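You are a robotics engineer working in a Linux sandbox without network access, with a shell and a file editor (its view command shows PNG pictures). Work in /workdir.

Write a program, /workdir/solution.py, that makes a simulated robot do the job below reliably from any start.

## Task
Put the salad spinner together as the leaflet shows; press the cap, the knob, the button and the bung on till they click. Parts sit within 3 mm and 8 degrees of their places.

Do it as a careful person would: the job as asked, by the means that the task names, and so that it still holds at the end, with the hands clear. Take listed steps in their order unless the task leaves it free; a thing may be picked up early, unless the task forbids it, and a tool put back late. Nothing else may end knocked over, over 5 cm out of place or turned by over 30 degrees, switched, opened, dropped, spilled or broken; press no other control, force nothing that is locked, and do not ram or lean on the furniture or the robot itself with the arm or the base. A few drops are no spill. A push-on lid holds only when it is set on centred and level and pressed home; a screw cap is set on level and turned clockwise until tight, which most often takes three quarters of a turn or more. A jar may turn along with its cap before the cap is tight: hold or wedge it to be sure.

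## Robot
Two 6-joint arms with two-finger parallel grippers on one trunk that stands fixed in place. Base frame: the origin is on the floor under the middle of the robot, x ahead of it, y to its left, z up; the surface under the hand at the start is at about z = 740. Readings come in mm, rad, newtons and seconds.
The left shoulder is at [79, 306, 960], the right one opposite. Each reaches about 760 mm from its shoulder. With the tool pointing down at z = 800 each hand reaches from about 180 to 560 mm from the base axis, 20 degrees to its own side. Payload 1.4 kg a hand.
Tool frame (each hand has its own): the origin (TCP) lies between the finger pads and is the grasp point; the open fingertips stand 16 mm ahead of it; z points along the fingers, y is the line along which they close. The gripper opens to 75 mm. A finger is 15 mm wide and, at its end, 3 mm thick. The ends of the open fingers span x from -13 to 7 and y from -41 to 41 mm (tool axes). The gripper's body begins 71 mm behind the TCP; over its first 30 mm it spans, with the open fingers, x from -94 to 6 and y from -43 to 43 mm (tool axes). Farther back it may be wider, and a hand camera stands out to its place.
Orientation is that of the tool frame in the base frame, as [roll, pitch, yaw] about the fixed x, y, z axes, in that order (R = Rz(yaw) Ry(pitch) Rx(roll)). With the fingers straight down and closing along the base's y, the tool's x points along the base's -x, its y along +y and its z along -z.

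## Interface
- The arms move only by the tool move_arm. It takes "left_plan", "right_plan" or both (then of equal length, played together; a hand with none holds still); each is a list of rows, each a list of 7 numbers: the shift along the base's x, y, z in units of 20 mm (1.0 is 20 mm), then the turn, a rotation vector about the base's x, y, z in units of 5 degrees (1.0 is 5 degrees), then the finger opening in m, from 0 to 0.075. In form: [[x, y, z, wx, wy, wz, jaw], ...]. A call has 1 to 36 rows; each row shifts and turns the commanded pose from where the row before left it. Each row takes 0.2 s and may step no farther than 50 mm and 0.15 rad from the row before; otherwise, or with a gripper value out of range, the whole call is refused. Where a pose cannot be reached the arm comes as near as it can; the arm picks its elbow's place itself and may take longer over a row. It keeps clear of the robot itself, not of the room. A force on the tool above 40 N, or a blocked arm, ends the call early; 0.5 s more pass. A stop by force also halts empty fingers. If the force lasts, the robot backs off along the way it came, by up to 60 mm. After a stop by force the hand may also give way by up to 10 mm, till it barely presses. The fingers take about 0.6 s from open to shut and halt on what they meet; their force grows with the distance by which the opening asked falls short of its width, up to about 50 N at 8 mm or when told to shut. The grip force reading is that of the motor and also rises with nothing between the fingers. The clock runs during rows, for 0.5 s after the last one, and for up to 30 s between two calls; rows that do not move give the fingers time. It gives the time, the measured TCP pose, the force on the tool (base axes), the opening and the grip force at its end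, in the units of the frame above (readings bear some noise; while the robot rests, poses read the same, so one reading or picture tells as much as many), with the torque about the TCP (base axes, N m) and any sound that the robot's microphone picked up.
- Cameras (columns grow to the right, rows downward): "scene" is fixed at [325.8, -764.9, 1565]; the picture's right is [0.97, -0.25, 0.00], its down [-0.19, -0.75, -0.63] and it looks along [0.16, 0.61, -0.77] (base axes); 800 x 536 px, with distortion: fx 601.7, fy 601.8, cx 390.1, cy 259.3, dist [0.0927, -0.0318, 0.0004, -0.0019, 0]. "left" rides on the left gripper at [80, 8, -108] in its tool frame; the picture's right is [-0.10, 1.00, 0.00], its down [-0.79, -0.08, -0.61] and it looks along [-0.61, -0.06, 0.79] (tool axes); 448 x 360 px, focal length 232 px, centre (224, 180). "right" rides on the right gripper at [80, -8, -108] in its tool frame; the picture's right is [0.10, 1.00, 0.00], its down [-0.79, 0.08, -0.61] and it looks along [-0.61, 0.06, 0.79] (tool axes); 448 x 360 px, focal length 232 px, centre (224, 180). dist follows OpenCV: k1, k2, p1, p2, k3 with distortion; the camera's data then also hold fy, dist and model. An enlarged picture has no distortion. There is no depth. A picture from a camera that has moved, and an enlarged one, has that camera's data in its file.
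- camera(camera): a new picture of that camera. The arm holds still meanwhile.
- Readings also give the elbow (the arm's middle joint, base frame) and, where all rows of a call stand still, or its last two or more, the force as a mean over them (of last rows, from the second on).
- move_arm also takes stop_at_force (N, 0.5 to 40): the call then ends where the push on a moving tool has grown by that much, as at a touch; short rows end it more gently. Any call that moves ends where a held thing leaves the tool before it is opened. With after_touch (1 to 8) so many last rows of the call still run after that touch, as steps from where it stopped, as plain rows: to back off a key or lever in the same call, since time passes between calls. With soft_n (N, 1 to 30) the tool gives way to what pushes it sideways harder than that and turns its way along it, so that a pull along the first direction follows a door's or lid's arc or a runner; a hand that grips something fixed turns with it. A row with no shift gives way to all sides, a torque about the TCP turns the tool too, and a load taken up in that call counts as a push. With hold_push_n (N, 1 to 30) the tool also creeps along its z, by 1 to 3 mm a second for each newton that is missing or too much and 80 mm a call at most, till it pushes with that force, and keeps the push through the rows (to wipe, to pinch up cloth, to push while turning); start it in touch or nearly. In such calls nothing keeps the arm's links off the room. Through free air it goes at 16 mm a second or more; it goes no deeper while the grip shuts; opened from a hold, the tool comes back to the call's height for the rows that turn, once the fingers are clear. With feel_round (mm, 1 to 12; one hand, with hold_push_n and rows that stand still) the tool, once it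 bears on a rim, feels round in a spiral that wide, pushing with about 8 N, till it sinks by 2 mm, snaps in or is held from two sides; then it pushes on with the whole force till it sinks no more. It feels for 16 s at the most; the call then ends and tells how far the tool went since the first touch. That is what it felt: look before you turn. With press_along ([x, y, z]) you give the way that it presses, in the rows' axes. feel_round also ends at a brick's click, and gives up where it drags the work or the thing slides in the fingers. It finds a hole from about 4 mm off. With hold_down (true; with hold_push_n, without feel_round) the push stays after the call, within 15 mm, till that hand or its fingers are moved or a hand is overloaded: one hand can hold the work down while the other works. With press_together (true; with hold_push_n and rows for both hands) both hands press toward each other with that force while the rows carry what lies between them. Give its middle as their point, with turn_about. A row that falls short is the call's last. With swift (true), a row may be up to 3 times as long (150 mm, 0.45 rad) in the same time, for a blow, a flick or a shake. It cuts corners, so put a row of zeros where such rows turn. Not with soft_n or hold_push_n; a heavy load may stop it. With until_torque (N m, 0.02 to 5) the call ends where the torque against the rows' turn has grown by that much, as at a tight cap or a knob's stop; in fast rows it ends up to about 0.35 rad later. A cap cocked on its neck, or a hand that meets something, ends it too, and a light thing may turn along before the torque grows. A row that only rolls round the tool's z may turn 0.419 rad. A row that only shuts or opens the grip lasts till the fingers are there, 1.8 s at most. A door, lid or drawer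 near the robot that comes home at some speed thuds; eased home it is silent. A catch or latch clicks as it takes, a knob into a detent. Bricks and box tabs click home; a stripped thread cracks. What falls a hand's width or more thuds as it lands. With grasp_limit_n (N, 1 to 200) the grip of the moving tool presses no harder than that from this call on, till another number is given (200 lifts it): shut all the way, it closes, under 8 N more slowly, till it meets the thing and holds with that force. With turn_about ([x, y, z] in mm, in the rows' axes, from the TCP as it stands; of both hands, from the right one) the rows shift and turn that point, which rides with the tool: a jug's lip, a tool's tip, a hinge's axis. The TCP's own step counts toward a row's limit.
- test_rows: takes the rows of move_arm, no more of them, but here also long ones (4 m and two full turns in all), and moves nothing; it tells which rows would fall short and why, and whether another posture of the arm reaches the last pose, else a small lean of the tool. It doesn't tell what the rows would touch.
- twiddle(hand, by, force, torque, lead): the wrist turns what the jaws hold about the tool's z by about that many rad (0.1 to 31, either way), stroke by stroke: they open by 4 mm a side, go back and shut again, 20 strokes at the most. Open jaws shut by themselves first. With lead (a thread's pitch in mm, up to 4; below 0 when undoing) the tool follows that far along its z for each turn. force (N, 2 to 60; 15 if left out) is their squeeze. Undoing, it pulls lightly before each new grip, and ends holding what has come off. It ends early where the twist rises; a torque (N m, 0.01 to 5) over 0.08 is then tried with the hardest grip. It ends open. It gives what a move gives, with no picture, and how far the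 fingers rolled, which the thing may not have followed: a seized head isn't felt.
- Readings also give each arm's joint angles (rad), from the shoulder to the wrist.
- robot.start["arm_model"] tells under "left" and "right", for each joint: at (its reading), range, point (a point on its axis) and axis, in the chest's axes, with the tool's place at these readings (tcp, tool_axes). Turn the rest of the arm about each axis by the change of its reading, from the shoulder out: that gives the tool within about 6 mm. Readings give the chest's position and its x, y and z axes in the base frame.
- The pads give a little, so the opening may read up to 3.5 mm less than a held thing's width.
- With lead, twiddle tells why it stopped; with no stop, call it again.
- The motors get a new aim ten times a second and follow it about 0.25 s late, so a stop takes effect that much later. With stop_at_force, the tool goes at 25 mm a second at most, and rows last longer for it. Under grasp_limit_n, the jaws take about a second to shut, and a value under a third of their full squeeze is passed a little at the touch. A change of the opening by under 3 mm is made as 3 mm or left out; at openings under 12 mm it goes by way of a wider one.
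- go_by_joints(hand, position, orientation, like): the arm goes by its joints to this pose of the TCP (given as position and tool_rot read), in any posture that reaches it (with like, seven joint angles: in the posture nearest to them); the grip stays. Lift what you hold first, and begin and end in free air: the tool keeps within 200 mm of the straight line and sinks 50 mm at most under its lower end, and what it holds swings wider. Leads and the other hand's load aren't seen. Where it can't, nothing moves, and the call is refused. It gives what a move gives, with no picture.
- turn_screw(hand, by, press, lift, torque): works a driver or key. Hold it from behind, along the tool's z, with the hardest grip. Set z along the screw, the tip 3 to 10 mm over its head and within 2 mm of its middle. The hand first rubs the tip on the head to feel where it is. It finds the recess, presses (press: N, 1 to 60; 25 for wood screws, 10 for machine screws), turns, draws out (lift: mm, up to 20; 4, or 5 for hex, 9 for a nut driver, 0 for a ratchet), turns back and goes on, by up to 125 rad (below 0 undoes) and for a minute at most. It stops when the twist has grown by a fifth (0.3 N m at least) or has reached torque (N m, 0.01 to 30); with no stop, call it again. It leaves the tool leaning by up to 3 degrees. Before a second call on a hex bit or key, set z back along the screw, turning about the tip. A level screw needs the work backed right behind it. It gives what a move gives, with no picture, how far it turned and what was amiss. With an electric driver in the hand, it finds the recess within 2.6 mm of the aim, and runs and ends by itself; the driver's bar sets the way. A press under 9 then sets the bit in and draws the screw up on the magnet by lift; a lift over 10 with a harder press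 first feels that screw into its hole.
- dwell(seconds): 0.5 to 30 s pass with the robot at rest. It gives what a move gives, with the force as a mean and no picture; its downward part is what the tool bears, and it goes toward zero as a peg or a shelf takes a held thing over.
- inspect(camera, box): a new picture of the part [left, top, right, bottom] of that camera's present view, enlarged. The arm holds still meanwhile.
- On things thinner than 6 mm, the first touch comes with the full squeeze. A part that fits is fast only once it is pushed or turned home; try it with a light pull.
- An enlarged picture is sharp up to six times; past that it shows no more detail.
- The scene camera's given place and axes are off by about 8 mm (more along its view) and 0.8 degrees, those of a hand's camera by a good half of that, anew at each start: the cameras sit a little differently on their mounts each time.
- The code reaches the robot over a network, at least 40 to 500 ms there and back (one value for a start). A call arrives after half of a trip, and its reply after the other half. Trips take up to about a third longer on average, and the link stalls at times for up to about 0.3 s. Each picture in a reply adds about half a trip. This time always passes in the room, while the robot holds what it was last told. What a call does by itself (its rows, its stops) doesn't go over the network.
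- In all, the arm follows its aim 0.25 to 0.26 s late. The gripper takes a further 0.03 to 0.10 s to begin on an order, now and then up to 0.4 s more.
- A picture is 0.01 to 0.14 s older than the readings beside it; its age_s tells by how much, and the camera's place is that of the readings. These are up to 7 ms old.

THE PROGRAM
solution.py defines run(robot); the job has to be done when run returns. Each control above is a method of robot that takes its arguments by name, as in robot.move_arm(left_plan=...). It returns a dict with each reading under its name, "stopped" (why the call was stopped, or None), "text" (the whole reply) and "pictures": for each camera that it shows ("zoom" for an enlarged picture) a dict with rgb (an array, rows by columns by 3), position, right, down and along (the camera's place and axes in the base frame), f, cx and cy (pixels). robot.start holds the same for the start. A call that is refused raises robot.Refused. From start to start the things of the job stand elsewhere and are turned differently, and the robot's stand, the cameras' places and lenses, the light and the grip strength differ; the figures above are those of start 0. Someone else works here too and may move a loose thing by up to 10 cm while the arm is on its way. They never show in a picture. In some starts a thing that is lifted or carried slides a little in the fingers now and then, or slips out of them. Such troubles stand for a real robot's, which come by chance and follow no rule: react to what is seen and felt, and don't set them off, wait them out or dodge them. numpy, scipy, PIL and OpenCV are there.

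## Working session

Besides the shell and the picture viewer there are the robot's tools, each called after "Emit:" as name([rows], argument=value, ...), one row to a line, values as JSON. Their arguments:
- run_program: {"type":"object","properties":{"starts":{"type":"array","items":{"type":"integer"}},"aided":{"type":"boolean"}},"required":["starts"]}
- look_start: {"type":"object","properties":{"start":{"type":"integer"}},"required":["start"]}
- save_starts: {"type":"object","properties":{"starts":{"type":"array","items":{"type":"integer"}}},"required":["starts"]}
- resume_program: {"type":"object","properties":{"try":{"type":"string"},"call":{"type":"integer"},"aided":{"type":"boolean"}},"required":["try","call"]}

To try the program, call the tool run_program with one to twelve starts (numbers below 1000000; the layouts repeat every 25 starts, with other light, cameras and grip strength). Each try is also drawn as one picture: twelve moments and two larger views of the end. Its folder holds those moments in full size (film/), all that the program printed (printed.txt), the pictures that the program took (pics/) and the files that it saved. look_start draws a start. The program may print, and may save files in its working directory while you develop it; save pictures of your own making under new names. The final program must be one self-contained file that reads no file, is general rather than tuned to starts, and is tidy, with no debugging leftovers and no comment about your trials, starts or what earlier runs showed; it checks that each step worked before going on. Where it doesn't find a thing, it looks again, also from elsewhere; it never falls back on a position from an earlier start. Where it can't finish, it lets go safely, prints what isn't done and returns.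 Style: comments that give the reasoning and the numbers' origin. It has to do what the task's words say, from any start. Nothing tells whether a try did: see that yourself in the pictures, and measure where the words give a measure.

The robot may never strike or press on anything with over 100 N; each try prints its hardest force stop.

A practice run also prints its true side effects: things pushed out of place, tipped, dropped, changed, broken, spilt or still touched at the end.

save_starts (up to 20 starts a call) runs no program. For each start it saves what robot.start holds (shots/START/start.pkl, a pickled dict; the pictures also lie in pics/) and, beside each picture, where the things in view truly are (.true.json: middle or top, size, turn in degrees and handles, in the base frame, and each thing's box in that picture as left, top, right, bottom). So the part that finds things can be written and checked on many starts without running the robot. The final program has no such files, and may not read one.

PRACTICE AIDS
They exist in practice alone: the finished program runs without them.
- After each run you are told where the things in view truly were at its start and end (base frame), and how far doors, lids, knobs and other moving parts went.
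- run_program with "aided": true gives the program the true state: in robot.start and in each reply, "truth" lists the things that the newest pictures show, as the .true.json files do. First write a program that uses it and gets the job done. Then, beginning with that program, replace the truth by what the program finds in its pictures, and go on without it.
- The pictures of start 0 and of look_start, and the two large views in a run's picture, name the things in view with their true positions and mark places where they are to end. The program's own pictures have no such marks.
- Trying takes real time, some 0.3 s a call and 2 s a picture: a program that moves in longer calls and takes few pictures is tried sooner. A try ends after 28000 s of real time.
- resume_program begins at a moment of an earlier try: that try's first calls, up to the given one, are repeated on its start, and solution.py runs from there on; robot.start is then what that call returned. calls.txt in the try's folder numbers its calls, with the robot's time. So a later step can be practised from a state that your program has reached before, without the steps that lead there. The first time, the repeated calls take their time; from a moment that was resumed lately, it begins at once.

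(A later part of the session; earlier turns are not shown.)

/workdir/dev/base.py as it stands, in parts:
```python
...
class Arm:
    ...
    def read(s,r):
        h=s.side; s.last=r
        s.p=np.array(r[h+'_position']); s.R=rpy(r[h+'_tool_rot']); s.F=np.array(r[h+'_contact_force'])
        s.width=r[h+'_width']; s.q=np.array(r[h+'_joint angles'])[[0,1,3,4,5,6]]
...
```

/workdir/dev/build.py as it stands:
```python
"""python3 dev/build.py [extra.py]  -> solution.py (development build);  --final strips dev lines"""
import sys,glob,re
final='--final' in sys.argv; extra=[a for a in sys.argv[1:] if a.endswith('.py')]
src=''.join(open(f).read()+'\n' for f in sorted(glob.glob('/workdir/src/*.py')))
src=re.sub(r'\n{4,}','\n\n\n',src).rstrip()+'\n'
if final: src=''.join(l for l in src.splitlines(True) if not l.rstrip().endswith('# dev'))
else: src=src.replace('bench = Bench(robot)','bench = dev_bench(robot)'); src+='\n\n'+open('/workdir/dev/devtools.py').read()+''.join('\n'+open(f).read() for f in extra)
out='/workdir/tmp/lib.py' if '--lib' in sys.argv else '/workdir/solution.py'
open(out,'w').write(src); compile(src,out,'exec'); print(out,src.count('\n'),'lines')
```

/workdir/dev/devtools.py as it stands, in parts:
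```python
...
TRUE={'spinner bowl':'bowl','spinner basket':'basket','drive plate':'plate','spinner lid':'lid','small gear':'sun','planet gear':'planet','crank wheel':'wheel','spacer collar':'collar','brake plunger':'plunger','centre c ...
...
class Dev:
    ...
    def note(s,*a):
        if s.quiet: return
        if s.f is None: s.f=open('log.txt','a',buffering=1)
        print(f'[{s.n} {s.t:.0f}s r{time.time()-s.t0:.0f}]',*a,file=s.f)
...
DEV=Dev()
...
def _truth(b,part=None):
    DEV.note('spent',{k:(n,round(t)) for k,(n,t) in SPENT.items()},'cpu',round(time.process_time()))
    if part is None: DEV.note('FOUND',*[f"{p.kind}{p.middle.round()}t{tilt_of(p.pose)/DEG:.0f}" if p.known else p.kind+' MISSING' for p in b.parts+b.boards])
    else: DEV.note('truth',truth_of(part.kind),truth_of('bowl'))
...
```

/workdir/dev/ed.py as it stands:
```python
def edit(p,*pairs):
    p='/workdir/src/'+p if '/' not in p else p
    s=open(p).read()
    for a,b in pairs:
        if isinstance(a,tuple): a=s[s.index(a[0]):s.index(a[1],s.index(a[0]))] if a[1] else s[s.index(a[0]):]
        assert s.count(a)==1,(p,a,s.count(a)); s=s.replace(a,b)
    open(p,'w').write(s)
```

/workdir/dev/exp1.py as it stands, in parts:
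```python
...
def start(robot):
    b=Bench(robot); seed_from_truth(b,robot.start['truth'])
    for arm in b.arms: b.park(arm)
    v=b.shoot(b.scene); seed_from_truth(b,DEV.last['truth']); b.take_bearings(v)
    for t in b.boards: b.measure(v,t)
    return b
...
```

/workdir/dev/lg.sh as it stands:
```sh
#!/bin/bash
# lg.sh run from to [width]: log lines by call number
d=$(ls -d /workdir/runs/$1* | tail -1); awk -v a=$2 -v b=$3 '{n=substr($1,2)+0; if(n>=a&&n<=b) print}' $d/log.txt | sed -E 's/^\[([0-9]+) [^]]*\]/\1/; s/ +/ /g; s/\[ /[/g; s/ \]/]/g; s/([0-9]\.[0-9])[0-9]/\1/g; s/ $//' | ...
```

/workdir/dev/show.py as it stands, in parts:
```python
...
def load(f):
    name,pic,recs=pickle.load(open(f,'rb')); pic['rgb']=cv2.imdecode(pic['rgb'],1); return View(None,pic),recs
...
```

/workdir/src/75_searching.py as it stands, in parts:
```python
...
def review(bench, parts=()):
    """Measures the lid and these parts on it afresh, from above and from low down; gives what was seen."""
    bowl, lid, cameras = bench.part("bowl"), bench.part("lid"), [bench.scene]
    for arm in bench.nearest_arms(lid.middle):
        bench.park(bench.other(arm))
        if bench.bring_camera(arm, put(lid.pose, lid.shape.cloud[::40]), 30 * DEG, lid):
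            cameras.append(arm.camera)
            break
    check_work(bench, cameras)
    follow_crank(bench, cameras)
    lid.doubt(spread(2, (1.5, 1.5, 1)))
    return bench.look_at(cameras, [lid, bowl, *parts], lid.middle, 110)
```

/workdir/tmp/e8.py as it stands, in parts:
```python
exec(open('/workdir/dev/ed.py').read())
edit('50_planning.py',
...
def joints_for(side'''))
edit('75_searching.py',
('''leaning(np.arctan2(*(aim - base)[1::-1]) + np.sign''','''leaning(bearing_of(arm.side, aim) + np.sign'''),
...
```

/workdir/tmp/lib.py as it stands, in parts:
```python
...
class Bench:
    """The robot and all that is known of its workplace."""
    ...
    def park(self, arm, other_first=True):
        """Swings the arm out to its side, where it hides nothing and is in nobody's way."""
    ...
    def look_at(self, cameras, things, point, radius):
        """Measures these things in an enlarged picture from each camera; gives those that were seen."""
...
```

```bash
cd /workdir && for s in 153 156 160 162 164 169; do echo "## $s"; grep -E "TROUBLE|WORK|ENTRY|CAUGHT|SHOVE|MET|LEAVING|stopped|CRANK best" runs/035_start$s/log.txt | cut -c1-130; grep spent runs/035_start$s/log.txt | tail -1 | cut -c1-200; done; grep END runs/035_start162/log.txt
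```

```text
## 153
[571 1265s r2821] ENTRY FAILED
[786 1669s r3556] ENTRY FAILED
[876 1833s r3887] ENTRY FAILED
[917 1903s r4137] spent {'test_rows': (75, 221), 'move_arm': (469, 2730), 'camera': (90, 279), 'inspect': (283, 612)} cpu 247
## 156
[202 326s r1324] LEAVING ROOM
[248 377s r1417] CAUGHT
[255 385s r1436] CAUGHT
[263 401s r1460] TROUBLE the lid does not go down to its place 
[591 961s r2594] CRANK best 10 8.578614407823334
[618 1023s r2643] ENTRY FAILED
[663 1085s r2725] CRANK best 350 6.55595920737336
[763 1223s r2948] ENTRY FAILED
[964 1509s r3536] spent {'test_rows': (80, 143), 'move_arm': (468, 1379), 'camera': (106, 157), 'inspect': (310, 728)} cpu 276
## 160
[214 434s r1242] TROUBLE the lid is not where it was 
[431 916s r1825] LEAVING ROOM
[931 1798s r3577] spent {'test_rows': (90, 159), 'move_arm': (453, 1456), 'camera': (102, 135), 'inspect': (286, 477)} cpu 291
## 162
[186 305s r1291] WORK MOVED?
[495 830s r2031] CAUGHT
[502 839s r2057] CAUGHT
[536 895s r2143] CRANK best 10 3.3782201556186062
[652 1099s r2776] MET SOMETHING 2.133967188295403
[937 1503s r3651] spent {'test_rows': (82, 132), 'move_arm': (472, 1802), 'camera': (96, 156), 'inspect': (287, 458)} cpu 278
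## 164
[190 285s r1300] WORK MOVED?
[193 295s r1308] LEAVING ROOM
[374 564s r1661] MET SOMETHING 4.400636365928323
[375 566s r1662] TROUBLE the hand has met something on its way to the planet 
[395 621s r1743] MET SOMETHING 4.750274898368157
[396 623s r1746] TROUBLE the hand has met something on its way to the planet 
[448 730s r1947] ENTRY FAILED
[482 791s r2135] ENTRY FAILED
[510 852s r2710] ENTRY FAILED
[543 899s r2855] move r 1 [0. 0. 0.] -> [372.7  90.1 878.5] F [3.2 1.  3.9] w 12.0 56.4 hold_push_n=5 feel_round=3 stopped in row 
[690 1106s r3137] ENTRY FAILED
[742 1183s r3259] LEAVING ROOM
[797 1262s r3390] MET SOMETHING 6.396706767115328
[798 1264s r3392] TROUBLE the hand has met something on its way to the knob 
[820 1302s r3436] MET SOMETHING 1.9944672300880772
[829 1313s r3458] CRANK best 0 0
[1054 1648s r4110] spent {'test_rows': (92, 154), 'move_arm': (505, 1997), 'camera': (106, 186), 'inspect': (351, 760)} cpu 301
## 169
[203 390s r1376] CAUGHT
[211 403s r1401] CAUGHT
[285 548s r1578] TROUBLE the planet is not where it was 
[523 1085s r2661] CAUGHT
[755 1524s r3239] LEAVING ROOM
[856 1691s r3644] spent {'test_rows': (72, 163), 'move_arm': (437, 2408), 'camera': (85, 165), 'inspect': (262, 476)} cpu 259
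[948 1519s r3671] END wheel True [0.8  0.5  0.43]
[948 1519s r3671] END cap True [0.28 0.23 0.05]
[948 1519s r3671] END knob True [ 0.37 -0.07  0.07]
[948 1519s r3671] END button True [ 0.05 -0.06  0.1 ]
[948 1519s r3671] END bung False [0. 0. 0.]
[948 1519s r3671] END lid tilt 0.5657883681570323 [ 1.03 -0.33  0.6 ]
```

```bash
cd /workdir && for s in 140 143 145 146 147 127; do grep spent runs/034_start$s/log.txt | tail -1 | cut -c1-200; done; grep -E "^\[(93[89]|94[0-9]) " runs/035_start162/log.txt | cut -c1-150; ls runs/035_start162/v | tail -12
```

```text
[868 1038s r1675] spent {'test_rows': (73, 66), 'move_arm': (441, 1167), 'camera': (86, 62), 'inspect': (268, 238)} cpu 138
[841 936s r1590] spent {'test_rows': (70, 76), 'move_arm': (424, 1111), 'camera': (81, 51), 'inspect': (266, 188)} cpu 161
[833 977s r1681] spent {'test_rows': (55, 58), 'move_arm': (448, 1208), 'camera': (84, 58), 'inspect': (246, 215)} cpu 139
[829 1045s r1591] spent {'test_rows': (72, 70), 'move_arm': (417, 1094), 'camera': (86, 65), 'inspect': (254, 238)} cpu 122
[841 1268s r1816] spent {'test_rows': (75, 92), 'move_arm': (409, 1185), 'camera': (86, 81), 'inspect': (271, 314)} cpu 142
[888 1151s r1822] spent {'test_rows': (74, 94), 'move_arm': (443, 1213), 'camera': (93, 68), 'inspect': (278, 249)} cpu 192
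[939 1514s r3658] move l 29 [-320.1   621.2    59.94] -> [  90.7  555.4 1007.3] F [-0.6  2.8  1.4] w 74.9 0.1 
[941 1519s r3663] move r 15 [-56.14 144.12  57.8 ] -> [398.8 -52.9 953.4] F [ 1.1 -0.5  1. ] w 75.0 0.1 
[942 1519s r3664]   fit right px0.9 wheel m0.90 n67 s1.1 ok d [ 0.48 -1.04  0.45] [ 0.01  0.07 -0.03]
[942 1519s r3664]   fit right plate not visible
[942 1519s r3664]   fit right px0.7 bowl m0.96 n33 s3.0 ok d [1.13 1.34 0.05] [ 0.39 -0.27  1.08]
[943 1519s r3666]   fit scene wheel not visible
[943 1519s r3666]   fit scene lid not visible
[943 1519s r3666]   fit scene plate not visible
[943 1519s r3666]   fit scene bowl not visible
[944 1519s r3667]   fit right px0.9 wheel m0.90 n64 s0.3 ok d [ 0.01 -0.27 -0.14] [0.03 0.06 0.19]
[944 1519s r3667]   fit right px0.8 lid m0.76 n265 s0.7 ok d [-0.45  0.05 -0.23] [0.04 0.01 0.  ]
[944 1519s r3667]   fit right plate not visible
[944 1519s r3667]   fit right px0.7 bowl m0.96 n33 s0.6 ok d [0.39 0.37 0.07] [ 0.11 -0.1   0.4 ]
[946 1519s r3669] CRANK here 33.8196777975096
[948 1519s r3671]   fit scene lid not visible
[948 1519s r3671]   fit scene bowl not visible
[948 1519s r3671]   fit scene wheel not visible
[948 1519s r3671]   fit scene cap not visible
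[948 1519s r3671]   fit scene knob not visible
[948 1519s r3671]   fit scene button not visible
[948 1519s r3671]   fit scene bung not visible
[948 1519s r3671]   fit right px1.6 lid m0.74 n507 s0.1 ok d [-0.15  0.1  -0.39] [0.09 0.11 0.14]
[948 1519s r3671]   fit right px1.4 bowl m0.96 n34 s0.8 ok d [0.11 0.44 0.15] [ 0.08 -0.08  0.18]
[948 1519s r3671]   fit right px1.7 wheel m0.92 n128 s0.3 ok d [ 0.16 -0.23 -0.12] [-0.03  0.19  0.57]
[948 1519s r3671]   fit right px1.8 cap m0.88 n60 s2.4 ok d [0.71 0.35 0.54] [-0.05  0.04  0.44]
[948 1519s r3671]   fit right px1.9 knob m0.91 n45 s1.7 ok d [ 0.01 -0.91 -0.1 ] [-0.03 -0.19  1.24]
[948 1519s r3671]   fit right px1.8 button m0.84 n78 s0.1 ok d [-0.07  0.05 -0.13] [0.15 0.4  0.05]
[948 1519s r3671]   fit right bung not visible
[948 1519s r3671] END wheel True [0.8  0.5  0.43]
[948 1519s r3671] END cap True [0.28 0.23 0.05]
[948 1519s r3671] END knob True [ 0.37 -0.07  0.07]
[948 1519s r3671] END button True [ 0.05 -0.06  0.1 ]
[948 1519s r3671] END bung False [0. 0. 0.]
[948 1519s r3671] END lid tilt 0.5657883681570323 [ 1.03 -0.33  0.6 ]
0937.pkl
0937l.jpg
0942.pkl
0942r.jpg
0943.pkl
0943s.jpg
0944.pkl
0944r.jpg
0947.pkl
0947s.jpg
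0948.pkl
0948r.jpg
```

```bash
cd /workdir && dev/lg.sh 035_start156 226 266 130 | grep -vE "inspect|test_rows|not visible" | head -100
```

```text
226 fit right px1.5 lid m0.7 n630 s0.1 ok d [0.0 -0.0 0.0] [-0.0 -0.0 0.]
226 fit scene px2.4 lid m0.6 n283 s0.5 ok d [-0.5 0.0 -0.0] [-0.0 -0.0 0.0]
226 fit scene px2.3 bowl m0.9 n46 s1.8 LOOSEALL(m0.6 s1) d [1.5 -1.7 0.0] [0.1 -0.3 -0.]
226 fit left px1.1 lid m0.7 n485 s1.5 ok d [-0.6 0.3 0.6] [-0.0 0.1 0.0]
226 fit right px1.5 lid m0.7 n632 s0.1 ok d [0.0 -0.0 0.0] [-0.0 -0.0 0.]
226 fit scene px2.4 lid m0.7 n280 s0.0 ok d [-0.0 0.0 0.0] [-0. -0.0 0.]
226 fit scene px2.3 bowl m0.9 n45 s0.1 ok d [0.0 -0.0 -0.] [0.0 -0.0 -0.]
226 fit left px1.1 lid m0.7 n486 s0.1 ok d [-0.0 0.0 0.0] [-0.0 0.1 0.0]
226 seen at [-1.4 2.6 12.1] slant 0.4 doubt 0.6
229 fit right px1.5 lid m0.7 n632 s0.0 ok d [0.0 -0.0 0.0] [-0.0 -0.0 0.]
229 fit scene px2.4 lid m0.6 n281 s0.2 ok d [-0.1 0.0 -0.0] [-0.0 -0.0 0.]
229 fit scene px2.3 bowl m0.9 n45 s0.0 ok d [0.0 0. -0.] [0.0 -0.0 0.0]
229 fit left px1.1 lid m0.7 n485 s0.2 ok d [0.0 0.0 -0.2] [-0.0 0.1 0.0]
229 seen at [-1.4 2.6 11.0] slant 0.4 doubt 0.5
230 move r 3 [1.8 -2.7 1.2] -> [438.8 40.1 878.4] F [0.5 1.6 -1.3] w 4.5 59.6
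230 steer 10.0 at [0.1 1.4 11.5] slant 0.5 doubt 0.6
233 fit right px1.6 lid m0.7 n630 s0.0 ok d [0.0 -0.0 0.0] [-0.0 -0.0 0.]
233 fit scene px2.4 lid m0.7 n290 s2.1 ok d [-0.4 0.6 -0.1] [0. -0.0 0.0]
233 fit scene px2.3 bowl m0.9 n48 s0.0 ok d [0.0 0. -0.] [0.0 -0.0 -0.0]
233 fit left px1.1 lid m0.8 n482 s0.3 ok d [-0.1 0.1 -0.1] [-0.0 0.1 0.0]
233 seen at [-0.0 1.7 11.3] slant 0.5 doubt 0.5
234 move r 2 [-0.0 -1.6 -1.5] -> [438.2 38.6 874.6] F [1.7 2.6 -0.8] w 4.5 59.9
234 steer 9.5 at [-0.7 0.4 7.7] slant 0.6 doubt 0.6
235 move r 3 [-2.1 -3.0 1.2] -> [438.2 38.5 874.6] F [-0.4 0.7 -3.4] w 4.5 59.9
235 steer 9.5 at [-0.6 0.4 7.6] slant 0.6 doubt 0.6
236 move r 3 [3.2 1.9 -4.5] -> [438.9 37.8 874.1] F [-0.6 -0.3 -1.1] w 4.5 60.3
236 steer 5.6 at [-0.0 -0.3 7.1] slant 0.6 doubt 0.6
237 move r 2 [-0.0 0.2 -2.5] -> [438.9 38.4 873.3] F [0.8 1.5 5.2] w 4.5 60.3
237 steer 5.2 at [0.0 0.2 6.3] slant 0.8 doubt 0.6
238 move r 3 [-3.5 -3.3 2.0] -> [438.5 38.8 873.4] F [-2.3 -0.6 0.7] w 4.5 59.5
238 steer 7.1 at [0.1 0.4 6.2] slant 0.8 doubt 0.6
239 move r 3 [2.7 2.2 -1.1] -> [439.3 37.9 873.] F [2.4 1.5 6.4] w 4.5 59.9
239 steer 4.8 at [0.6 0.0 5.5] slant 1.0 doubt 0.7
240 move r 3 [-2.6 -3.7 -4.3] -> [437.7 39.7 872.6] F [-4.8 -3.1 3.6] w 4.5 60.1
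240 steer 3.5 at [-0.1 1.0 5.4] slant 0.7 doubt 0.7
241 move r 3 [3.5 1.0 -1.5] -> [438.7 38.8 871.6] F [-1.1 -0.1 9.2] w 4.5 60.0
241 steer 3.4 at [0.4 0.5 4.6] slant 0.5 doubt 0.7
244 fit right px1.6 lid m0.7 n636 s5.5 ok d [-0.5 0.2 -1.3] [0.8 1.6 -0.]
244 fit scene px2.3 lid m0.7 n271 s1.0 ok d [0.5 -0.3 0.9] [0.1 -0.0 0.0]
244 fit scene px2.3 bowl m0.9 n44 s0.0 ok d [0.0 0.0 -0.] [0.0 -0.0 0.0]
244 fit left px1.1 lid m0.8 n458 s0.2 ok d [-0.1 0.1 0.2] [0.1 0.1 -0.0]
244 seen at [0.4 0.3 4.5] slant 2.3 doubt 0.7
245 move r 3 [-2.6 -2.4 5.5] -> [439.1 37.9 873.3] F [-2.7 -2.8 -1.1] w 4.5 60.0
248 fit right px1.5 lid m0.7 n632 s0.6 ok d [-0.1 0.0 0.4] [-0.4 -0.1 0.0]
248 fit scene px2.4 lid m0.7 n285 s0.5 ok d [-0.3 0.4 -0.1] [-0.1 -0.1 0.]
248 fit scene px2.3 bowl m0.9 n45 s0.0 ok d [0.0 -0. 0.] [0.0 -0.0 0.]
248 fit left px1.1 lid m0.8 n465 s0.3 ok d [0.0 -0.3 -0.4] [-0.0 0.1 -0.0]
248 seen at [0.2 0.2 6.1] slant 1.9 doubt 0.7
248 CAUGHT
249 move r 3 [1.9 2.8 3.] -> [437.6 39.6 874.6] F [2.2 3.3 3.6] w 4.5 60.0
249 steer 9.5 at [0.3 0.3 8.3] slant 0.2 doubt 0.9
250 move r 2 [-0.3 -0.3 -0.] -> [437.3 39.8 874.9] F [3.4 3.3 2.6] w 4.5 59.7
250 steer 8.4 at [0.2 0.5 8.7] slant 0.1 doubt 0.9
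251 move r 4 [-0.4 -0.7 -9.6] -> [437.7 39.2 871.4] F [0. -0.1 11.3] w 4.5 59.9
251 steer 1.7 at [0.7 0.1 5.2] slant 0.6 doubt 0.9
252 move r 4 [-2.5 -2.3 6.7] -> [437.7 39.6 873.1] F [0.4 -0.5 2.2] w 4.5 60.1
255 fit right px1.5 lid m0.7 n631 s6.8 ok d [-0.8 0.1 -1.3] [0.7 2.2 -0.2]
255 fit scene px2.3 lid m0.7 n255 s0.1 ok d [-0.1 0.0 0.1] [0.0 -0.0 0.]
255 fit scene px2.3 bowl m0.9 n44 s0.0 ok d [-0.0 0.0 -0.] [-0. -0.0 -0.0]
255 fit left px1.1 lid m0.8 n469 s0.2 ok d [0.0 -0.2 -0.2] [0.0 0.1 -0.0]
255 seen at [0.3 0.3 5.4] slant 1.9 doubt 0.7
255 CAUGHT
256 move r 3 [1.5 3.0 3.3] -> [436.9 40.7 874.9] F [2.2 1.7 2.] w 4.5 60.2
256 steer 9.5 at [0.2 0.7 8.7] slant 0.2 doubt 0.9
257 move r 2 [-0.2 -0.7 -0.] -> [437.5 40. 875.] F [1.9 3.3 2.7] w 4.5 60.2
257 steer 8.7 at [0.8 -0.1 9.1] slant 0.2 doubt 0.9
258 move r 4 [-1.9 1.1 -9.8] -> [436.4 40.7 872.4] F [0.6 -0.1 11.6] w 4.5 60.2
258 steer 2.1 at [-0.2 0.3 6.6] slant 0.2 doubt 0.9
259 move r 4 [-2.5 -2.4 6.8] -> [436.5 38.8 874.7] F [-2.8 -2.7 -1.9] w 4.5 59.6
262 fit right px1.5 lid m0.7 n637 s2.1 ok d [-0.4 -0.1 0.8] [-1.1 0.5 -0.0]
262 fit scene px2.4 lid m0.6 n221 s0.4 ok d [0.2 -0.4 0.5] [0.0 0.0 -0.]
262 fit scene px2.3 bowl m0.9 n44 s0.0 ok d [-0.0 -0.1 0.] [0. -0.0 0.]
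262 fit left px1.1 lid m0.8 n477 s0.5 ok d [0.2 -0.4 -0.1] [-0.1 -0.0 -0.1]
262 seen at [-1.0 -1.4 9.8] slant 1.2 doubt 0.8
263 move r 19 [-0.2 2.1 62.4] -> [434.2 34.6 931.2] F [-0.8 -1.1 -3.5] w 4.5 59.6
263 steer 70.0 at [-3.0 -5.1 66.2] slant 1.4 doubt 1.4
263 TROUBLE the lid does not go down to its place
265 move l 29 [-473.1 440.9 -2.4] -> [70.3 561.9 1003.6] F [0.4 2.4 0.9] w 74.9 0.0
```

```bash
cd /workdir && (dev/lg.sh 035_start164 362 376 130; dev/lg.sh 035_start164 383 397 130; dev/lg.sh 035_start164 405 425 130;  dev/lg.sh 035_start164 785 799 130) | grep -vE "inspect|test_rows|not visible|fit .* (bowl|lid|plate|wheel)"
```

```text
362 EXAMINE planet t25:5.2 t25:5.2 t25:5.2 t155:3.4 t155:3.3
364 fit right px3.6 planet m0.8 n113 s0.6 ok d [-0.8 0.1 -0.9] [-0.0 -0.3 0.2]
364 ===== planet right from [415. -81. 755.] t25 lean 21>45 w 14 drop 1.0 cost 2.4/2.4
366 move r 24 [-16.8 10.9 -45.3] -> [422.3 -76.3 799.5] F [-1.1 -0.3 1.5] w 27.0 0.0
369 fit right px5.0 planet m0.8 n155 s0.6 ok d [-0.1 1.8 0.1] [0.8 0.4 -0.2]
370 move r 3 [-1.4 -0.2 -14.2] -> [422.9 -76.3 785.] F [-1.8 -0.9 0.7] w 27.0 0.1
371 fit right px6.4 planet m0.8 n197 s3.4 ok d [0.6 -0.7 -0.3] [-0.0 0.1 -0.1]
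372 move r 3 [-0.3 -3.6 -8.8] -> [421.5 -76.1 779.] F [-0.3 -2.4 6.8] w 27.2 0.6
373 move r 3 [0.0 -1.3 -5.8] -> [421. -75.5 777.5] F [1.1 -2.6 12.7] w 27.2 0.7
374 move r 4 [-0.7 -2.8 8.3] -> [421.8 -79.5 778.9] F [-2.9 -1.9 0.7] w 27.0 0.1
374 MET SOMETHING 4.40636365928323
375 move r 3 [-0.2 -0.9 26.3] -> [421.1 -81.1 801.5] F [0.5 -0.2 -2.1] w 27.0 0.1
375 TROUBLE the hand has met something on its way to the planet
384 EXAMINE planet t25:5.2 t25:5.2 t25:5.1 t155:3.3 t155:3.4
386 fit right px3.6 planet m0.8 n113 s0.3 ok d [-0.8 -0.0 0.2] [-0.3 -0.3 0.7]
386 ===== planet right from [415. -81. 755.] t25 lean 27>50 w 14 drop 1.0 cost 3.9/3.9
388 move r 20 [-18.7 10.9 -43.7] -> [420.3 -75.4 797.4] F [3.2 1.8 -1.] w 23.0 0.1
391 fit right px5.0 planet m0.9 n155 s1.6 ok d [1.4 1.1 0.] [-0.4 -0.1 0.0]
392 move r 3 [1.7 -3.9 -14.4] -> [420.9 -77. 786.6] F [-3.1 -2.1 3.1] w 23.0 0.1
393 fit right px6.3 planet m0.9 n195 s3.3 ok d [-0.5 -0.0 -0.7] [-0.0 0.0 -0.]
394 move r 4 [-3.2 -0.8 -11.1] -> [421.2 -76.4 781.5] F [-4.4 -11.3 15.4] w 23.0 0.0
395 move r 4 [-5.5 -4.9 6.9] -> [417.8 -79.4 782.1] F [2.7 0.3 1.2] w 23.0 0.0
395 MET SOMETHING 4.70274898368157
396 move r 3 [2.7 -1.7 25.8] -> [418. -83.7 805.2] F [1.1 0.5 -1.6] w 23.0 0.0
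396 TROUBLE the hand has met something on its way to the planet
405 EXAMINE planet t25:5.2 t25:5.2 t25:5.2 t155:3.3 t155:3.4
407 fit right px3.6 planet m0.8 n113 s0.2 ok d [-0.8 -0.5 0.1] [-0.0 0.0 -0.0]
407 ===== planet right from [415. -81. 755.] t25 lean 19>40 w 14 drop 8.0 cost 4.4/4.4
409 move r 8 [-14.6 16.5 -47.8] -> [426.6 -67.8 795.7] F [0.4 -0.1 0.] w 27.4 0.0
412 fit right px5.4 planet m0.8 n162 s0.9 ok d [0.1 -1.2 0.3] [-0.3 0.3 -0.1]
412 fit scene px3.8 planet m0.6 n63 s0.4 ok d [0.3 0.2 0.0] [-0.1 0.4 -0.0]
413 move r 3 [-0.1 -3.8 -17.0] -> [425.9 -70.7 780.4] F [-1.7 0.3 1.3] w 27.4 0.2
414 fit right px6.7 planet m0.8 n182 s0.4 ok d [-0.0 0.3 0.3] [-0.0 -0.1 0.0]
415 move r 3 [-2.8 0.7 -8.4] -> [424.2 -69.2 772.1] F [-1.7 -1. 1.2] w 27.4 0.1
416 move r 3 [-1.8 1.1 -3.0] -> [421.6 -69.4 768.] F [0.8 1.1 -0.3] w 27.4 0.0
416 at grasp, off [1.3 -0.3 0.2 -0.0 -0.1 -0.2]
417 move r 2 [0. 0. 0.] -> [422.1 -69.9 767.8] F [0.3 -0.4 0.4] w 12.6 57.2
418 move r 6 [-3.1 -1.0 24.3] -> [418.9 -71.1 787.] F [0.5 1.1 -1.7] w 12.6 57.0
419 fit right px5.5 planet m0.7 n103 s0.5 ok d [-0.1 0.5 -0.3] [1.3 1.4 -0.6]
419 in hand [-0.2 0.0 -0.1 0.6 1.8 0.5]
421 move r 19 [-42.0 159.4 147.0] -> [374.9 86.7 937.4] F [0.6 0.2 1.1] w 12.5 57.0
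423 fit right px5.5 planet m0.8 n88 s0.5 ok d [-0.1 0.0 -0.8] [0.2 0.5 0.0]
424 move r 2 [-1.6 -1.4 0.4] -> [375. 86.8 937.4] F [-4.4 -2.1 0.4] w 12.5 56.7
424 steer 63.4 at [0.3 0.1 64.4] slant 0.6 doubt 1.6
786 fit left px2.9 knob m0.8 n115 s3.1 ok d [-3.6 -0.2 10.0] [0.5 0.3 0.0]
786 fit scene px3.7 knob m0.8 n130 s0.2 ok d [0.1 -0.1 -0.3] [0.3 0.1 0.1]
786 ===== knob left from [660. 187. 759.] t81 lean 38>55 w 22.8 drop 0.0 cost 2.5/2.5
788 move l 30 [82.5 -64.0 -44.7] -> [651.8 198.4 805.8] F [0.8 0.1 1.7] w 40.5 0.1
791 fit left px4.1 knob m0.8 n148 s10.1 ok d [-2.1 0.2 -4.1] [0.2 0.0 0.2]
791 fit scene px3.7 knob m0.9 n76 s0.5 ok d [0.1 0.0 0.1] [0.0 0.0 0.0]
792 move l 4 [-0.3 -2.5 -26.5] -> [650.9 199.5 778.1] F [-4.1 -0.3 1.3] w 40.5 0.1
793 fit left px4.9 knob m0.8 n219 s5.9 ok d [0.7 1.5 -1.1] [0.0 0.0 0.0]
794 move l 3 [2.9 4.0 -8.1] -> [654.3 200.5 773.2] F [-3.6 -0.5 3.2] w 40.5 0.1
795 move l 4 [-2.6 -0.6 -7.4] -> [656.5 198.1 772.1] F [-1.6 0.1 5.6] w 40.3 0.0
796 move l 4 [-7.9 -0.1 -8.5] -> [655.9 197.3 771.2] F [-2.7 1. 9.3] w 40.3 0.0
797 move l 3 [-0.0 0.3 7.0] -> [656.4 197.6 773.3] F [4.8 -0.6 1.4] w 40.3 0.0
797 MET SOMETHING 6.36706767115328
798 move l 6 [1.3 -0.3 37.5] -> [647.9 200.5 795.6] F [0.2 0.6 -1.9] w 40.5 0.0
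798 TROUBLE the hand has met something on its way to the knob
```

```bash
cd /workdir && for f in runs/0[123]*/log.txt; do grep -B1 -H "slipped out" $f | grep -v "^--" | sed -E 's/runs\/([0-9]+_start[0-9]+)\/log.txt.\[([0-9]+)[^]]*\]/\1 \2/' | cut -c1-250; done | head -40
```

```text
023_start85 238 move r 32 [-284.03  441.02   10.22] -> [631.4 -79.8 903.7] F [ 0.4  1.5 -0.6] w 0.0 39.5 stopped in row 13 (right hand): the held thing left the tool heard: thud
023_start85 238 TROUBLE the sun slipped out of the fingers
027_start85 497 move r 20 [ 84.11 243.87 143.33] -> [ 444.4 -287.5  950.4] F [-0.1  0.3 -0.3] w 0.0 35.9 stopped in row 9 (right hand): the held thing left the tool heard: thud
027_start85 497 TROUBLE the collar slipped out of the fingers
027_start85 818 move l 29 [ 143.52 -497.01  159.59] -> [445.9 270.9 981. ] F [-2.1  0.2 -0.1] w 0.0 39.5 stopped in row 12 (left hand): the held thing left the tool heard: thud
027_start85 818 TROUBLE the bung slipped out of the fingers
027_start98 197 move l 23 [-153.37  320.6   149.8 ] -> [584.  -35.8 875. ] F [-1.1  0.8 -0.9] w 0.0 43.9 stopped in row 4 (left hand): the held thing left the tool
027_start98 197 TROUBLE the lid slipped out of the fingers
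028_start101 540 move r 26 [ 39.41 383.06 140.14] -> [ 399.  -302.9  990.9] F [-2.   0.3 -1.5] w 0.0 43.9 stopped in row 9 (right hand): the held thing left the tool heard: thud stops so far: 1
028_start101 540 TROUBLE the wheel slipped out of the fingers
028_start106 70 move l 22 [ -73.01 -345.04   85.01] -> [534.  328.6 799.4] F [ 0.2 -0.3 -1.6] w 0.0 46.6 stopped in row 1 (left hand): the held thing left the tool
028_start106 70 TROUBLE the basket slipped out of the fingers
028_start106 686 move l 34 [-188.28 -114.21  178.01] -> [609.5  78.2 947.3] F [-0.3 -0.8 -1. ] w 0.0 38.3 stopped in row 7 (left hand): the held thing left the tool heard: thud, thud
028_start106 686 TROUBLE the knob slipped out of the fingers
028_start106 975 move l 29 [ 117.95 -429.32  156.2 ] -> [343.8 338.7 969.1] F [ 0.   0.1 -1.2] w 0.0 46.2 stopped in row 8 (left hand): the held thing left the tool heard: thud stops so far: 1, the hardest at 41 N
028_start106 975 TROUBLE the bung slipped out of the fingers
028_start124 855 move l 20 [  49.17 -372.01  157.62] -> [454.6 143.7 905.3] F [-0.6  0.  -0.1] w 0.0 41.4 stopped in row 12 (left hand): the held thing left the tool heard: thud
028_start124 855 TROUBLE the button slipped out of the fingers
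032_start132 133 move l 17 [  20.97 -200.18   84.02] -> [396.1 227.6 951. ] F [-0.2  0.2 -0.8] w 0.0 37.4 stopped in row 7 (left hand): the held thing left the tool heard: thud
032_start132 133 TROUBLE the plate slipped out of the fingers
032_start134 225 move r 6 [-3.06  0.11 24.83] -> [ 583.8 -335.3  799.3] F [ 2.1  0.1 -1.8] w 0.0 35.1 stopped in row 6 (right hand): the held thing left the tool
032_start134 225 TROUBLE the lid slipped out of the fingers
```

```bash
cd /workdir && cat > tmp/e.py <<'EOF'
exec(open('/workdir/dev/ed.py').read())
edit('75_searching.py',('''    return bench.look_at(cameras, [lid, bowl, *parts], lid.middle, 110)
''','''    seen = bench.look_at(cameras, [lid, bowl, *parts], lid.middle, 110)
    if not seen >= set(parts):  # the hand may be in the scene camera's way
        for arm in bench.arms:
            bench.park(arm)
        seen |= bench.look_at([bench.scene], [lid, bowl, *parts], lid.middle, 110)
    return seen
'''))
edit('/workdir/dev/devtools.py',("'cpu',round(time.process_time()))","'cpu',round(time.process_time()),'rss',__import__('resource').getrusage(0).ru_maxrss//1024)"))
EOF
python3 tmp/e.py && cat > dev/slip.py <<'EOF'
"""stress test: parts are let fall on the way, each at most once"""
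_ask2=Bench.ask; SLIPPED=set(); RNG=None; SLIP_P=0.55
def _slippy(b,control,**k):
    global RNG
    if RNG is None: RNG=np.random.default_rng(int(abs(b.robot.start['left_position'][1]*10)+abs(b.robot.start['right_position'][2]*7))+1)
    if control=='move_arm':
        for arm in b.arms:
            rows=k.get(arm.side+'_plan')
            if rows and arm.load and len(rows)>=14 and id(arm.load) not in SLIPPED and np.abs(np.array(rows)[:,:2].sum(0)).max()>3:
                SLIPPED.add(id(arm.load))
                if RNG.random()<SLIP_P:
                    n=int(RNG.integers(1,min(14,len(rows)-3))); w=(arm.width+9)/1000
                    rows=rows[:n]+[r[:6]+[w] for r in rows[n:n+2]]+[[0]*6+[w]]*2+[[0]*7]
                    DEV.note('DROPPING',arm.load.kind,'row',n)
                    r=_ask2(b,control,**{**k,arm.side+'_plan':rows})
                    if r.get('truth') is not None:
                        t=b.robot.camera(camera='scene').get('truth',[]); DEV.n+=1
                        DEV.note('DROPPED',[(x['centre'],x.get('tilt')) for x in t if TRUE.get(x['name'])==arm.load.kind])
                    return r
    return _ask2(b,control,**k)
Bench.ask=_slippy
EOF
python3 dev/build.py dev/slip.py; rm -rf runs/035_start15[48] runs/035_start16[167] runs/035_start173; (while true; do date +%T; free -m | sed -n 2p; ps -eo rss,comm --sort=-rss | head -8 | tr '\n' ' '; echo; sleep 120; done > tmp/mem.txt 2>&1 &) ; echo ok
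```

```text
/workdir/solution.py 2837 lines
ok
```

Emit:
run_program(starts=[154,158,161,166,167,173], aided=true)

```text
start 154: the program ran to its end; ended at 1498 s after 1172 calls; force stops 0; side effects: none; picture: runs/036_start154/film.png
truly, at the start (base frame, mm): spinner bowl middle [489.0, -69.0, 790.0], turned 95.0 degrees; spinner basket middle [486.0, 280.0, 787.0], turned -90.0 degrees; drive plate middle [330.0, 156.0, 785.0], turned -90.0 degrees; spinner lid middle [465.0, -360.0, 761.0], turned -90.0 degrees; small gear middle [524.0, -194.0, 757.0], turned -1.0 degrees; planet gear middle [559.0, -233.0, 757.0], turned 90.0 degrees; planet gear middle [274.0, -212.0, 757.0], turned 160.0 degrees; planet gear middle [405.0, -204.0, 757.0], turned 39.0 degrees; crank wheel middle [267.0, -412.0, 768.0], turned -78.0 degrees; spacer collar middle [325.0, -312.0, 752.0], turned -120.0 degrees; brake plunger middle [480.0, 79.0, 759.0], turned -92.0 degrees; centre cap middle [284.0, -295.0, 755.0], turned -90.0 degrees; crank knob middle [529.0, 27.0, 751.0], turned 92.0 degrees; brake button middle [352.0, 355.0, 759.0], turned -28.0 degrees; bung middle [255.0, 317.0, 759.0], turned 145.0 degrees; gear board middle [414.0, -335.0, 744.0], turned -90.0 degrees
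truly, at the end (base frame, mm): spinner bowl middle [403.0, -54.0, 790.0], turned 105.0 degrees; spinner lid middle [403.0, -54.0, 846.0], turned -87.0 degrees; crank wheel middle [403.0, -54.0, 864.0], turned -175.0 degrees; spacer collar middle [403.0, -54.0, 885.0], turned -69.0 degrees; centre cap middle [403.0, -55.0, 898.0], turned -114.0 degrees; crank knob middle [369.0, -57.0, 894.0], turned 66.0 degrees; brake button middle [399.0, 19.0, 861.0], turned -87.0 degrees; bung middle [406.0, -127.0, 858.0], turned -2.0 degrees; checked napkin middle [337.0, -621.0, 765.0], its own corners [[318.0, -681.0, 741.0], [420.0, -610.0, 742.0], [396.0, -681.0, 787.0], [244.0, -635.0, 741.0]], 17% lying open
Fitting the sun: the sun slipped out of the fingers.
Fitting the planet: the planet slipped out of the fingers.
Fitting the planet: the planet slipped out of the fingers.
Fitting the wheel: the wheel slipped out of the fingers.
Fitting the collar: the collar slipped out of the fingers.
Fitting the cap: the cap slipped out of the fingers.
Fitting the knob: the knob slipped out of the fingers.
Fitting the button: the button slipped out of the fingers.
Fitting the bung: the bung slipped out of the fingers.
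The salad spinner is put together.

start 158: the program ran to its end; ended at 1515 s after 1275 calls; force stops 0; side effects: none; picture: runs/036_start158/film.png
truly, at the start (base frame, mm): spinner bowl middle [458.0, -10.0, 790.0], turned -90.0 degrees; spinner basket middle [610.0, 340.0, 787.0], turned 39.0 degrees; drive plate middle [342.0, 198.0, 785.0], turned 178.0 degrees; spinner lid middle [520.0, -333.0, 761.0], turned -90.0 degrees; small gear middle [607.0, -139.0, 757.0], turned 96.0 degrees; planet gear middle [523.0, -178.0, 757.0], turned -90.0 degrees; planet gear middle [451.0, -148.0, 757.0], turned -45.0 degrees; planet gear middle [317.0, -245.0, 757.0], turned -54.0 degrees; crank wheel middle [305.0, -396.0, 768.0], turned -178.0 degrees; spacer collar middle [344.0, -194.0, 752.0], turned -142.0 degrees; brake plunger middle [633.0, 71.0, 751.0], turned -8.0 degrees; centre cap middle [392.0, -437.0, 755.0], turned 72.0 degrees; crank knob middle [583.0, 66.0, 751.0], turned 134.0 degrees; brake button middle [392.0, 414.0, 759.0], turned -114.0 degrees; bung middle [334.0, 337.0, 759.0], turned 92.0 degrees; gear board middle [458.0, -288.0, 744.0], turned -90.0 degrees
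truly, at the end (base frame, mm): spinner bowl middle [385.0, -21.0, 790.0], turned -94.0 degrees; spinner lid middle [385.0, -19.0, 846.0], turned -91.0 degrees; crank wheel middle [385.0, -19.0, 864.0], turned -137.0 degrees; spacer collar middle [384.0, -19.0, 885.0], turned -89.0 degrees; centre cap middle [385.0, -20.0, 898.0], turned 119.0 degrees; crank knob middle [360.0, -42.0, 894.0], turned 91.0 degrees; brake button middle [386.0, 54.0, 861.0], turned 156.0 degrees; bung middle [384.0, -92.0, 857.0], turned 5.0 degrees; checked napkin middle [387.0, -571.0, 765.0], its own corners [[368.0, -631.0, 741.0], [470.0, -560.0, 742.0], [446.0, -631.0, 787.0], [294.0, -585.0, 741.0]], 17% lying open
Fitting the basket: the basket slipped out of the fingers.
Fitting the sun: the sun slipped out of the fingers.
Fitting the planet: the planet slipped out of the fingers.
Fitting the planet: the planet slipped out of the fingers.
Fitting the wheel: the wheel slipped out of the fingers.
Fitting the cap: the cap slipped out of the fingers.
Fitting the plunger: the plunger slipped out of the fingers.
Fitting the bung: the bung slipped out of the fingers.
The salad spinner is put together.

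start 161: the program ran to its end; ended at 1552 s after 1145 calls; force stops 0; side effects: none; picture: runs/036_start161/film.png
truly, at the start (base frame, mm): spinner bowl middle [508.0, -110.0, 790.0], turned -90.0 degrees; spinner basket middle [586.0, 230.0, 787.0], turned -90.0 degrees; drive plate middle [430.0, 106.0, 785.0], turned -90.0 degrees; spinner lid middle [570.0, -433.0, 761.0], turned -90.0 degrees; small gear middle [671.0, -274.0, 757.0], turned -105.0 degrees; planet gear middle [595.0, -292.0, 757.0], turned 25.0 degrees; planet gear middle [449.0, -228.0, 754.0], turned -10.0 degrees; planet gear middle [379.0, -252.0, 757.0], turned -54.0 degrees; crank wheel middle [384.0, -444.0, 768.0], turned 43.0 degrees; spacer collar middle [434.0, -294.0, 752.0], turned 140.0 degrees; brake plunger middle [645.0, -80.0, 751.0], turned 120.0 degrees; centre cap middle [378.0, -348.0, 755.0], turned -90.0 degrees; crank knob middle [666.0, -55.0, 751.0], turned 145.0 degrees; brake button middle [421.0, 291.0, 759.0], turned -48.0 degrees; bung middle [356.0, 249.0, 759.0], turned -139.0 degrees; gear board middle [508.0, -388.0, 744.0], turned -90.0 degrees
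truly, at the end (base frame, mm): spinner bowl middle [410.0, -62.0, 790.0], turned -86.0 degrees; spinner lid middle [409.0, -61.0, 846.0], turned -89.0 degrees; crank wheel middle [409.0, -61.0, 864.0], turned -150.0 degrees; spacer collar middle [409.0, -61.0, 885.0], turned 145.0 degrees; centre cap middle [410.0, -61.0, 898.0], turned -50.0 degrees; crank knob middle [379.0, -78.0, 894.0], turned 151.0 degrees; brake button middle [408.0, 12.0, 861.0], turned -118.0 degrees; bung middle [410.0, -134.0, 858.0], turned 161.0 degrees; checked napkin middle [437.0, -671.0, 765.0], its own corners [[418.0, -731.0, 741.0], [520.0, -660.0, 742.0], [496.0, -731.0, 787.0], [344.0, -685.0, 741.0]], 17% lying open
Fitting the planet: the planet slipped out of the fingers.
Fitting the planet: the right arm cannot go that way.
Fitting the planet: the fingers did not get the planet.
Fitting the planet: the planet slipped out of the fingers.
Fitting the planet: the planet slipped out of the fingers.
Fitting the planet: the planet has slid to the fingertips.
Fitting the collar: the collar slipped out of the fingers.
The salad spinner is put together.

start 166: the program ran to its end; ended at 1388 s after 864 calls; force stops 0; side effects: none; picture: runs/036_start166/film.png
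truly, at the start (base frame, mm): spinner bowl middle [508.0, 40.0, 790.0], turned -90.0 degrees; spinner basket middle [652.0, 366.0, 787.0], turned -22.0 degrees; drive plate middle [430.0, 256.0, 785.0], turned -90.0 degrees; spinner lid middle [570.0, -283.0, 761.0], turned -90.0 degrees; small gear middle [658.0, -114.0, 757.0], turned 46.0 degrees; planet gear middle [587.0, -106.0, 757.0], turned -154.0 degrees; planet gear middle [469.0, -80.0, 755.0], turned 75.0 degrees; planet gear middle [376.0, -91.0, 757.0], turned 56.0 degrees; crank wheel middle [344.0, -353.0, 767.0], turned 97.0 degrees; spacer collar middle [492.0, -156.0, 752.0], turned 34.0 degrees; brake plunger middle [672.0, 202.0, 759.0], turned -99.0 degrees; centre cap middle [381.0, -178.0, 755.0], turned 127.0 degrees; crank knob middle [657.0, 120.0, 751.0], turned -44.0 degrees; brake button middle [443.0, 385.0, 759.0], turned -1.0 degrees; bung middle [373.0, 466.0, 759.0], turned 140.0 degrees; gear board middle [508.0, -238.0, 744.0], turned -90.0 degrees
truly, at the end (base frame, mm): spinner bowl middle [409.0, 61.0, 790.0], turned -91.0 degrees; drive plate middle [409.0, 60.0, 862.0], turned -140.0 degrees; spinner lid middle [408.0, 61.0, 846.0], turned -88.0 degrees; small gear middle [408.0, 61.0, 853.0], turned 15.0 degrees; planet gear middle [395.0, 83.0, 853.0], turned 168.0 degrees; planet gear middle [451.0, -14.0, 754.0], turned -106.0 degrees; planet gear middle [434.0, 62.0, 853.0], turned -85.0 degrees; crank wheel middle [342.0, -354.0, 767.0], turned 97.0 degrees; spacer collar middle [491.0, -156.0, 752.0], turned 34.0 degrees; brake plunger middle [672.0, 202.0, 759.0], turned -99.0 degrees; centre cap middle [381.0, -179.0, 755.0], turned 124.0 degrees; crank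 knob middle [657.0, 120.0, 751.0], turned -44.0 degrees; brake button middle [443.0, 385.0, 759.0], turned -1.0 degrees; bung middle [373.0, 466.0, 759.0], turned 140.0 degrees; checked napkin middle [437.0, -521.0, 765.0], its own corners [[418.0, -581.0, 741.0], [520.0, -509.0, 742.0], [496.0, -581.0, 787.0], [345.0, -535.0, 741.0]], 17% lying open
Moving the bowl: the bowl is not where it was.
Fitting the basket: the basket slipped out of the fingers.
Fitting the plate: the plate slipped out of the fingers.
Fitting the lid: the lid slipped out of the fingers.
Fitting the sun: the sun slipped out of the fingers.
Fitting the sun: the sun is not where it seemed to be.
Fitting the planet: the fingers did not get the planet.
Fitting the planet: the planet slipped out of the fingers.
Fitting the planet: the planet has slid to the fingertips.
Fitting the planet: the planet slipped out of the fingers.
Fitting the planet: the planet is out of the hands' reach.
Fitting the planet: the planet is out of the hands' reach.
Fitting the planet: the planet is out of the hands' reach.
Fitting the planet: the planet is out of the hands' reach.
Fitting the planet: the planet is out of the hands' reach.
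Fitting the planet: the planet is out of the hands' reach.
Giving up: the planet could not be fitted.
Not seen to be in place: planet, wheel, collar, cap, knob, plunger, button, bung.

start 167: the program ran to its end; ended at 1544 s after 1114 calls; force stops 0; side effects: sp wheel was dropped, not set down; sp basket was dropped, not set down; sp lid was dropped, not set down; picture: runs/036_start167/film.png
truly, at the start (base frame, mm): spinner bowl middle [508.0, 140.0, 790.0], turned -90.0 degrees; spinner basket middle [576.0, 493.0, 787.0], turned -88.0 degrees; drive plate middle [425.0, 364.0, 785.0], turned -88.0 degrees; spinner lid middle [570.0, -183.0, 761.0], turned -90.0 degrees; small gear middle [630.0, -39.0, 757.0], turned 83.0 degrees; planet gear middle [598.0, 17.0, 756.0], turned -59.0 degrees; planet gear middle [461.0, 19.0, 755.0], turned -35.0 degrees; planet gear middle [329.0, -122.0, 754.0], turned 110.0 degrees; crank wheel middle [403.0, -249.0, 768.0], turned -162.0 degrees; spacer collar middle [428.0, -69.0, 752.0], turned -157.0 degrees; brake plunger middle [577.0, 260.0, 751.0], turned 119.0 degrees; centre cap middle [378.0, -98.0, 755.0], turned -90.0 degrees; crank knob middle [689.0, 209.0, 751.0], turned -15.0 degrees; brake button middle [441.0, 536.0, 759.0], turned -88.0 degrees; bung middle [376.0, 491.0, 759.0], turned -118.0 degrees; gear board middle [508.0, -138.0, 744.0], turned -90.0 degrees
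truly, at the end (base frame, mm): spinner bowl middle [410.0, 165.0, 790.0], turned -87.0 degrees; spinner lid middle [410.0, 166.0, 846.0], turned -80.0 degrees; crank wheel middle [410.0, 166.0, 864.0], turned -130.0 degrees; brake plunger middle [577.0, 260.0, 751.0], turned 119.0 degrees; centre cap middle [409.0, 166.0, 898.0], turned -38.0 degrees; crank knob middle [538.0, 184.0, 751.0], turned 112.0 degrees; brake button middle [441.0, 536.0, 759.0], turned -88.0 degrees; bung middle [376.0, 491.0, 759.0], turned -118.0 degrees; checked napkin middle [437.0, -421.0, 765.0], its own corners [[418.0, -481.0, 741.0], [520.0, -409.0, 742.0], [496.0, -481.0, 787.0], [345.0, -435.0, 741.0]], 17% lying open
Fitting the basket: the basket slipped out of the fingers.
Fitting the lid: the lid slipped out of the fingers.
Fitting the sun: the sun slipped out of the fingers.
Fitting the planet: the planet is not where it seemed to be.
Fitting the planet: the planet is not where it seemed to be.
Fitting the planet: the planet is not where it seemed to be.
Fitting the wheel: the wheel slipped out of the fingers.
Fitting the collar: the collar slipped out of the fingers.
Fitting the cap: the cap slipped out of the fingers.
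Fitting the knob: the knob slipped out of the fingers.
Fitting the knob: the knob is out of the hands' reach.
Fitting the knob: the knob is out of the hands' reach.
Fitting the knob: the knob is out of the hands' reach.
Fitting the knob: the knob is out of the hands' reach.
Fitting the knob: the knob is out of the hands' reach.
Fitting the knob: the knob is out of the hands' reach.
Giving up: the knob could not be fitted.
Not seen to be in place: knob, plunger, button, bung.

start 173: the program ran to its end; ended at 1501 s after 1036 calls; force stops 0; side effects: none; picture: runs/036_start173/film.png
truly, at the start (base frame, mm): spinner bowl middle [522.0, 240.0, 790.0], turned 88.0 degrees; spinner basket middle [586.0, 580.0, 787.0], turned -90.0 degrees; drive plate middle [430.0, 456.0, 785.0], turned -90.0 degrees; spinner lid middle [570.0, -83.0, 761.0], turned -90.0 degrees; small gear middle [596.0, 138.0, 750.0], turned 4.0 degrees; planet gear middle [575.0, 52.0, 757.0], turned 43.0 degrees; planet gear middle [435.0, 63.0, 757.0], turned 133.0 degrees; planet gear middle [374.0, 104.0, 757.0], turned 96.0 degrees; crank wheel middle [361.0, -92.0, 768.0], turned 160.0 degrees; spacer collar middle [424.0, -186.0, 752.0], turned -110.0 degrees; brake plunger middle [655.0, 361.0, 751.0], turned 128.0 degrees; centre cap middle [378.0, 2.0, 755.0], turned -90.0 degrees; crank knob middle [555.0, 391.0, 759.0], turned -35.0 degrees; brake button middle [473.0, 659.0, 759.0], turned 67.0 degrees; bung middle [360.0, 582.0, 759.0], turned 40.0 degrees; gear board middle [508.0, -38.0, 744.0], turned -90.0 degrees
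truly, at the end (base frame, mm): spinner bowl middle [471.0, 229.0, 790.0], turned 90.0 degrees; spinner lid middle [469.0, 229.0, 846.0], turned -91.0 degrees; crank wheel middle [469.0, 229.0, 864.0], turned -146.0 degrees; spacer collar middle [469.0, 229.0, 885.0], turned -106.0 degrees; centre cap middle [470.0, 229.0, 898.0], turned -74.0 degrees; crank knob middle [441.0, 210.0, 894.0], turned -106.0 degrees; brake button middle [470.0, 302.0, 861.0], turned -34.0 degrees; bung middle [468.0, 156.0, 858.0], turned -27.0 degrees
Fitting the wheel: the wheel slipped out of the fingers.
Fitting the collar: the collar slipped out of the fingers.
Fitting the cap: the cap slipped out of the fingers.
Fitting the bung: the bung slipped out of the fingers.
The salad spinner is put together.
```

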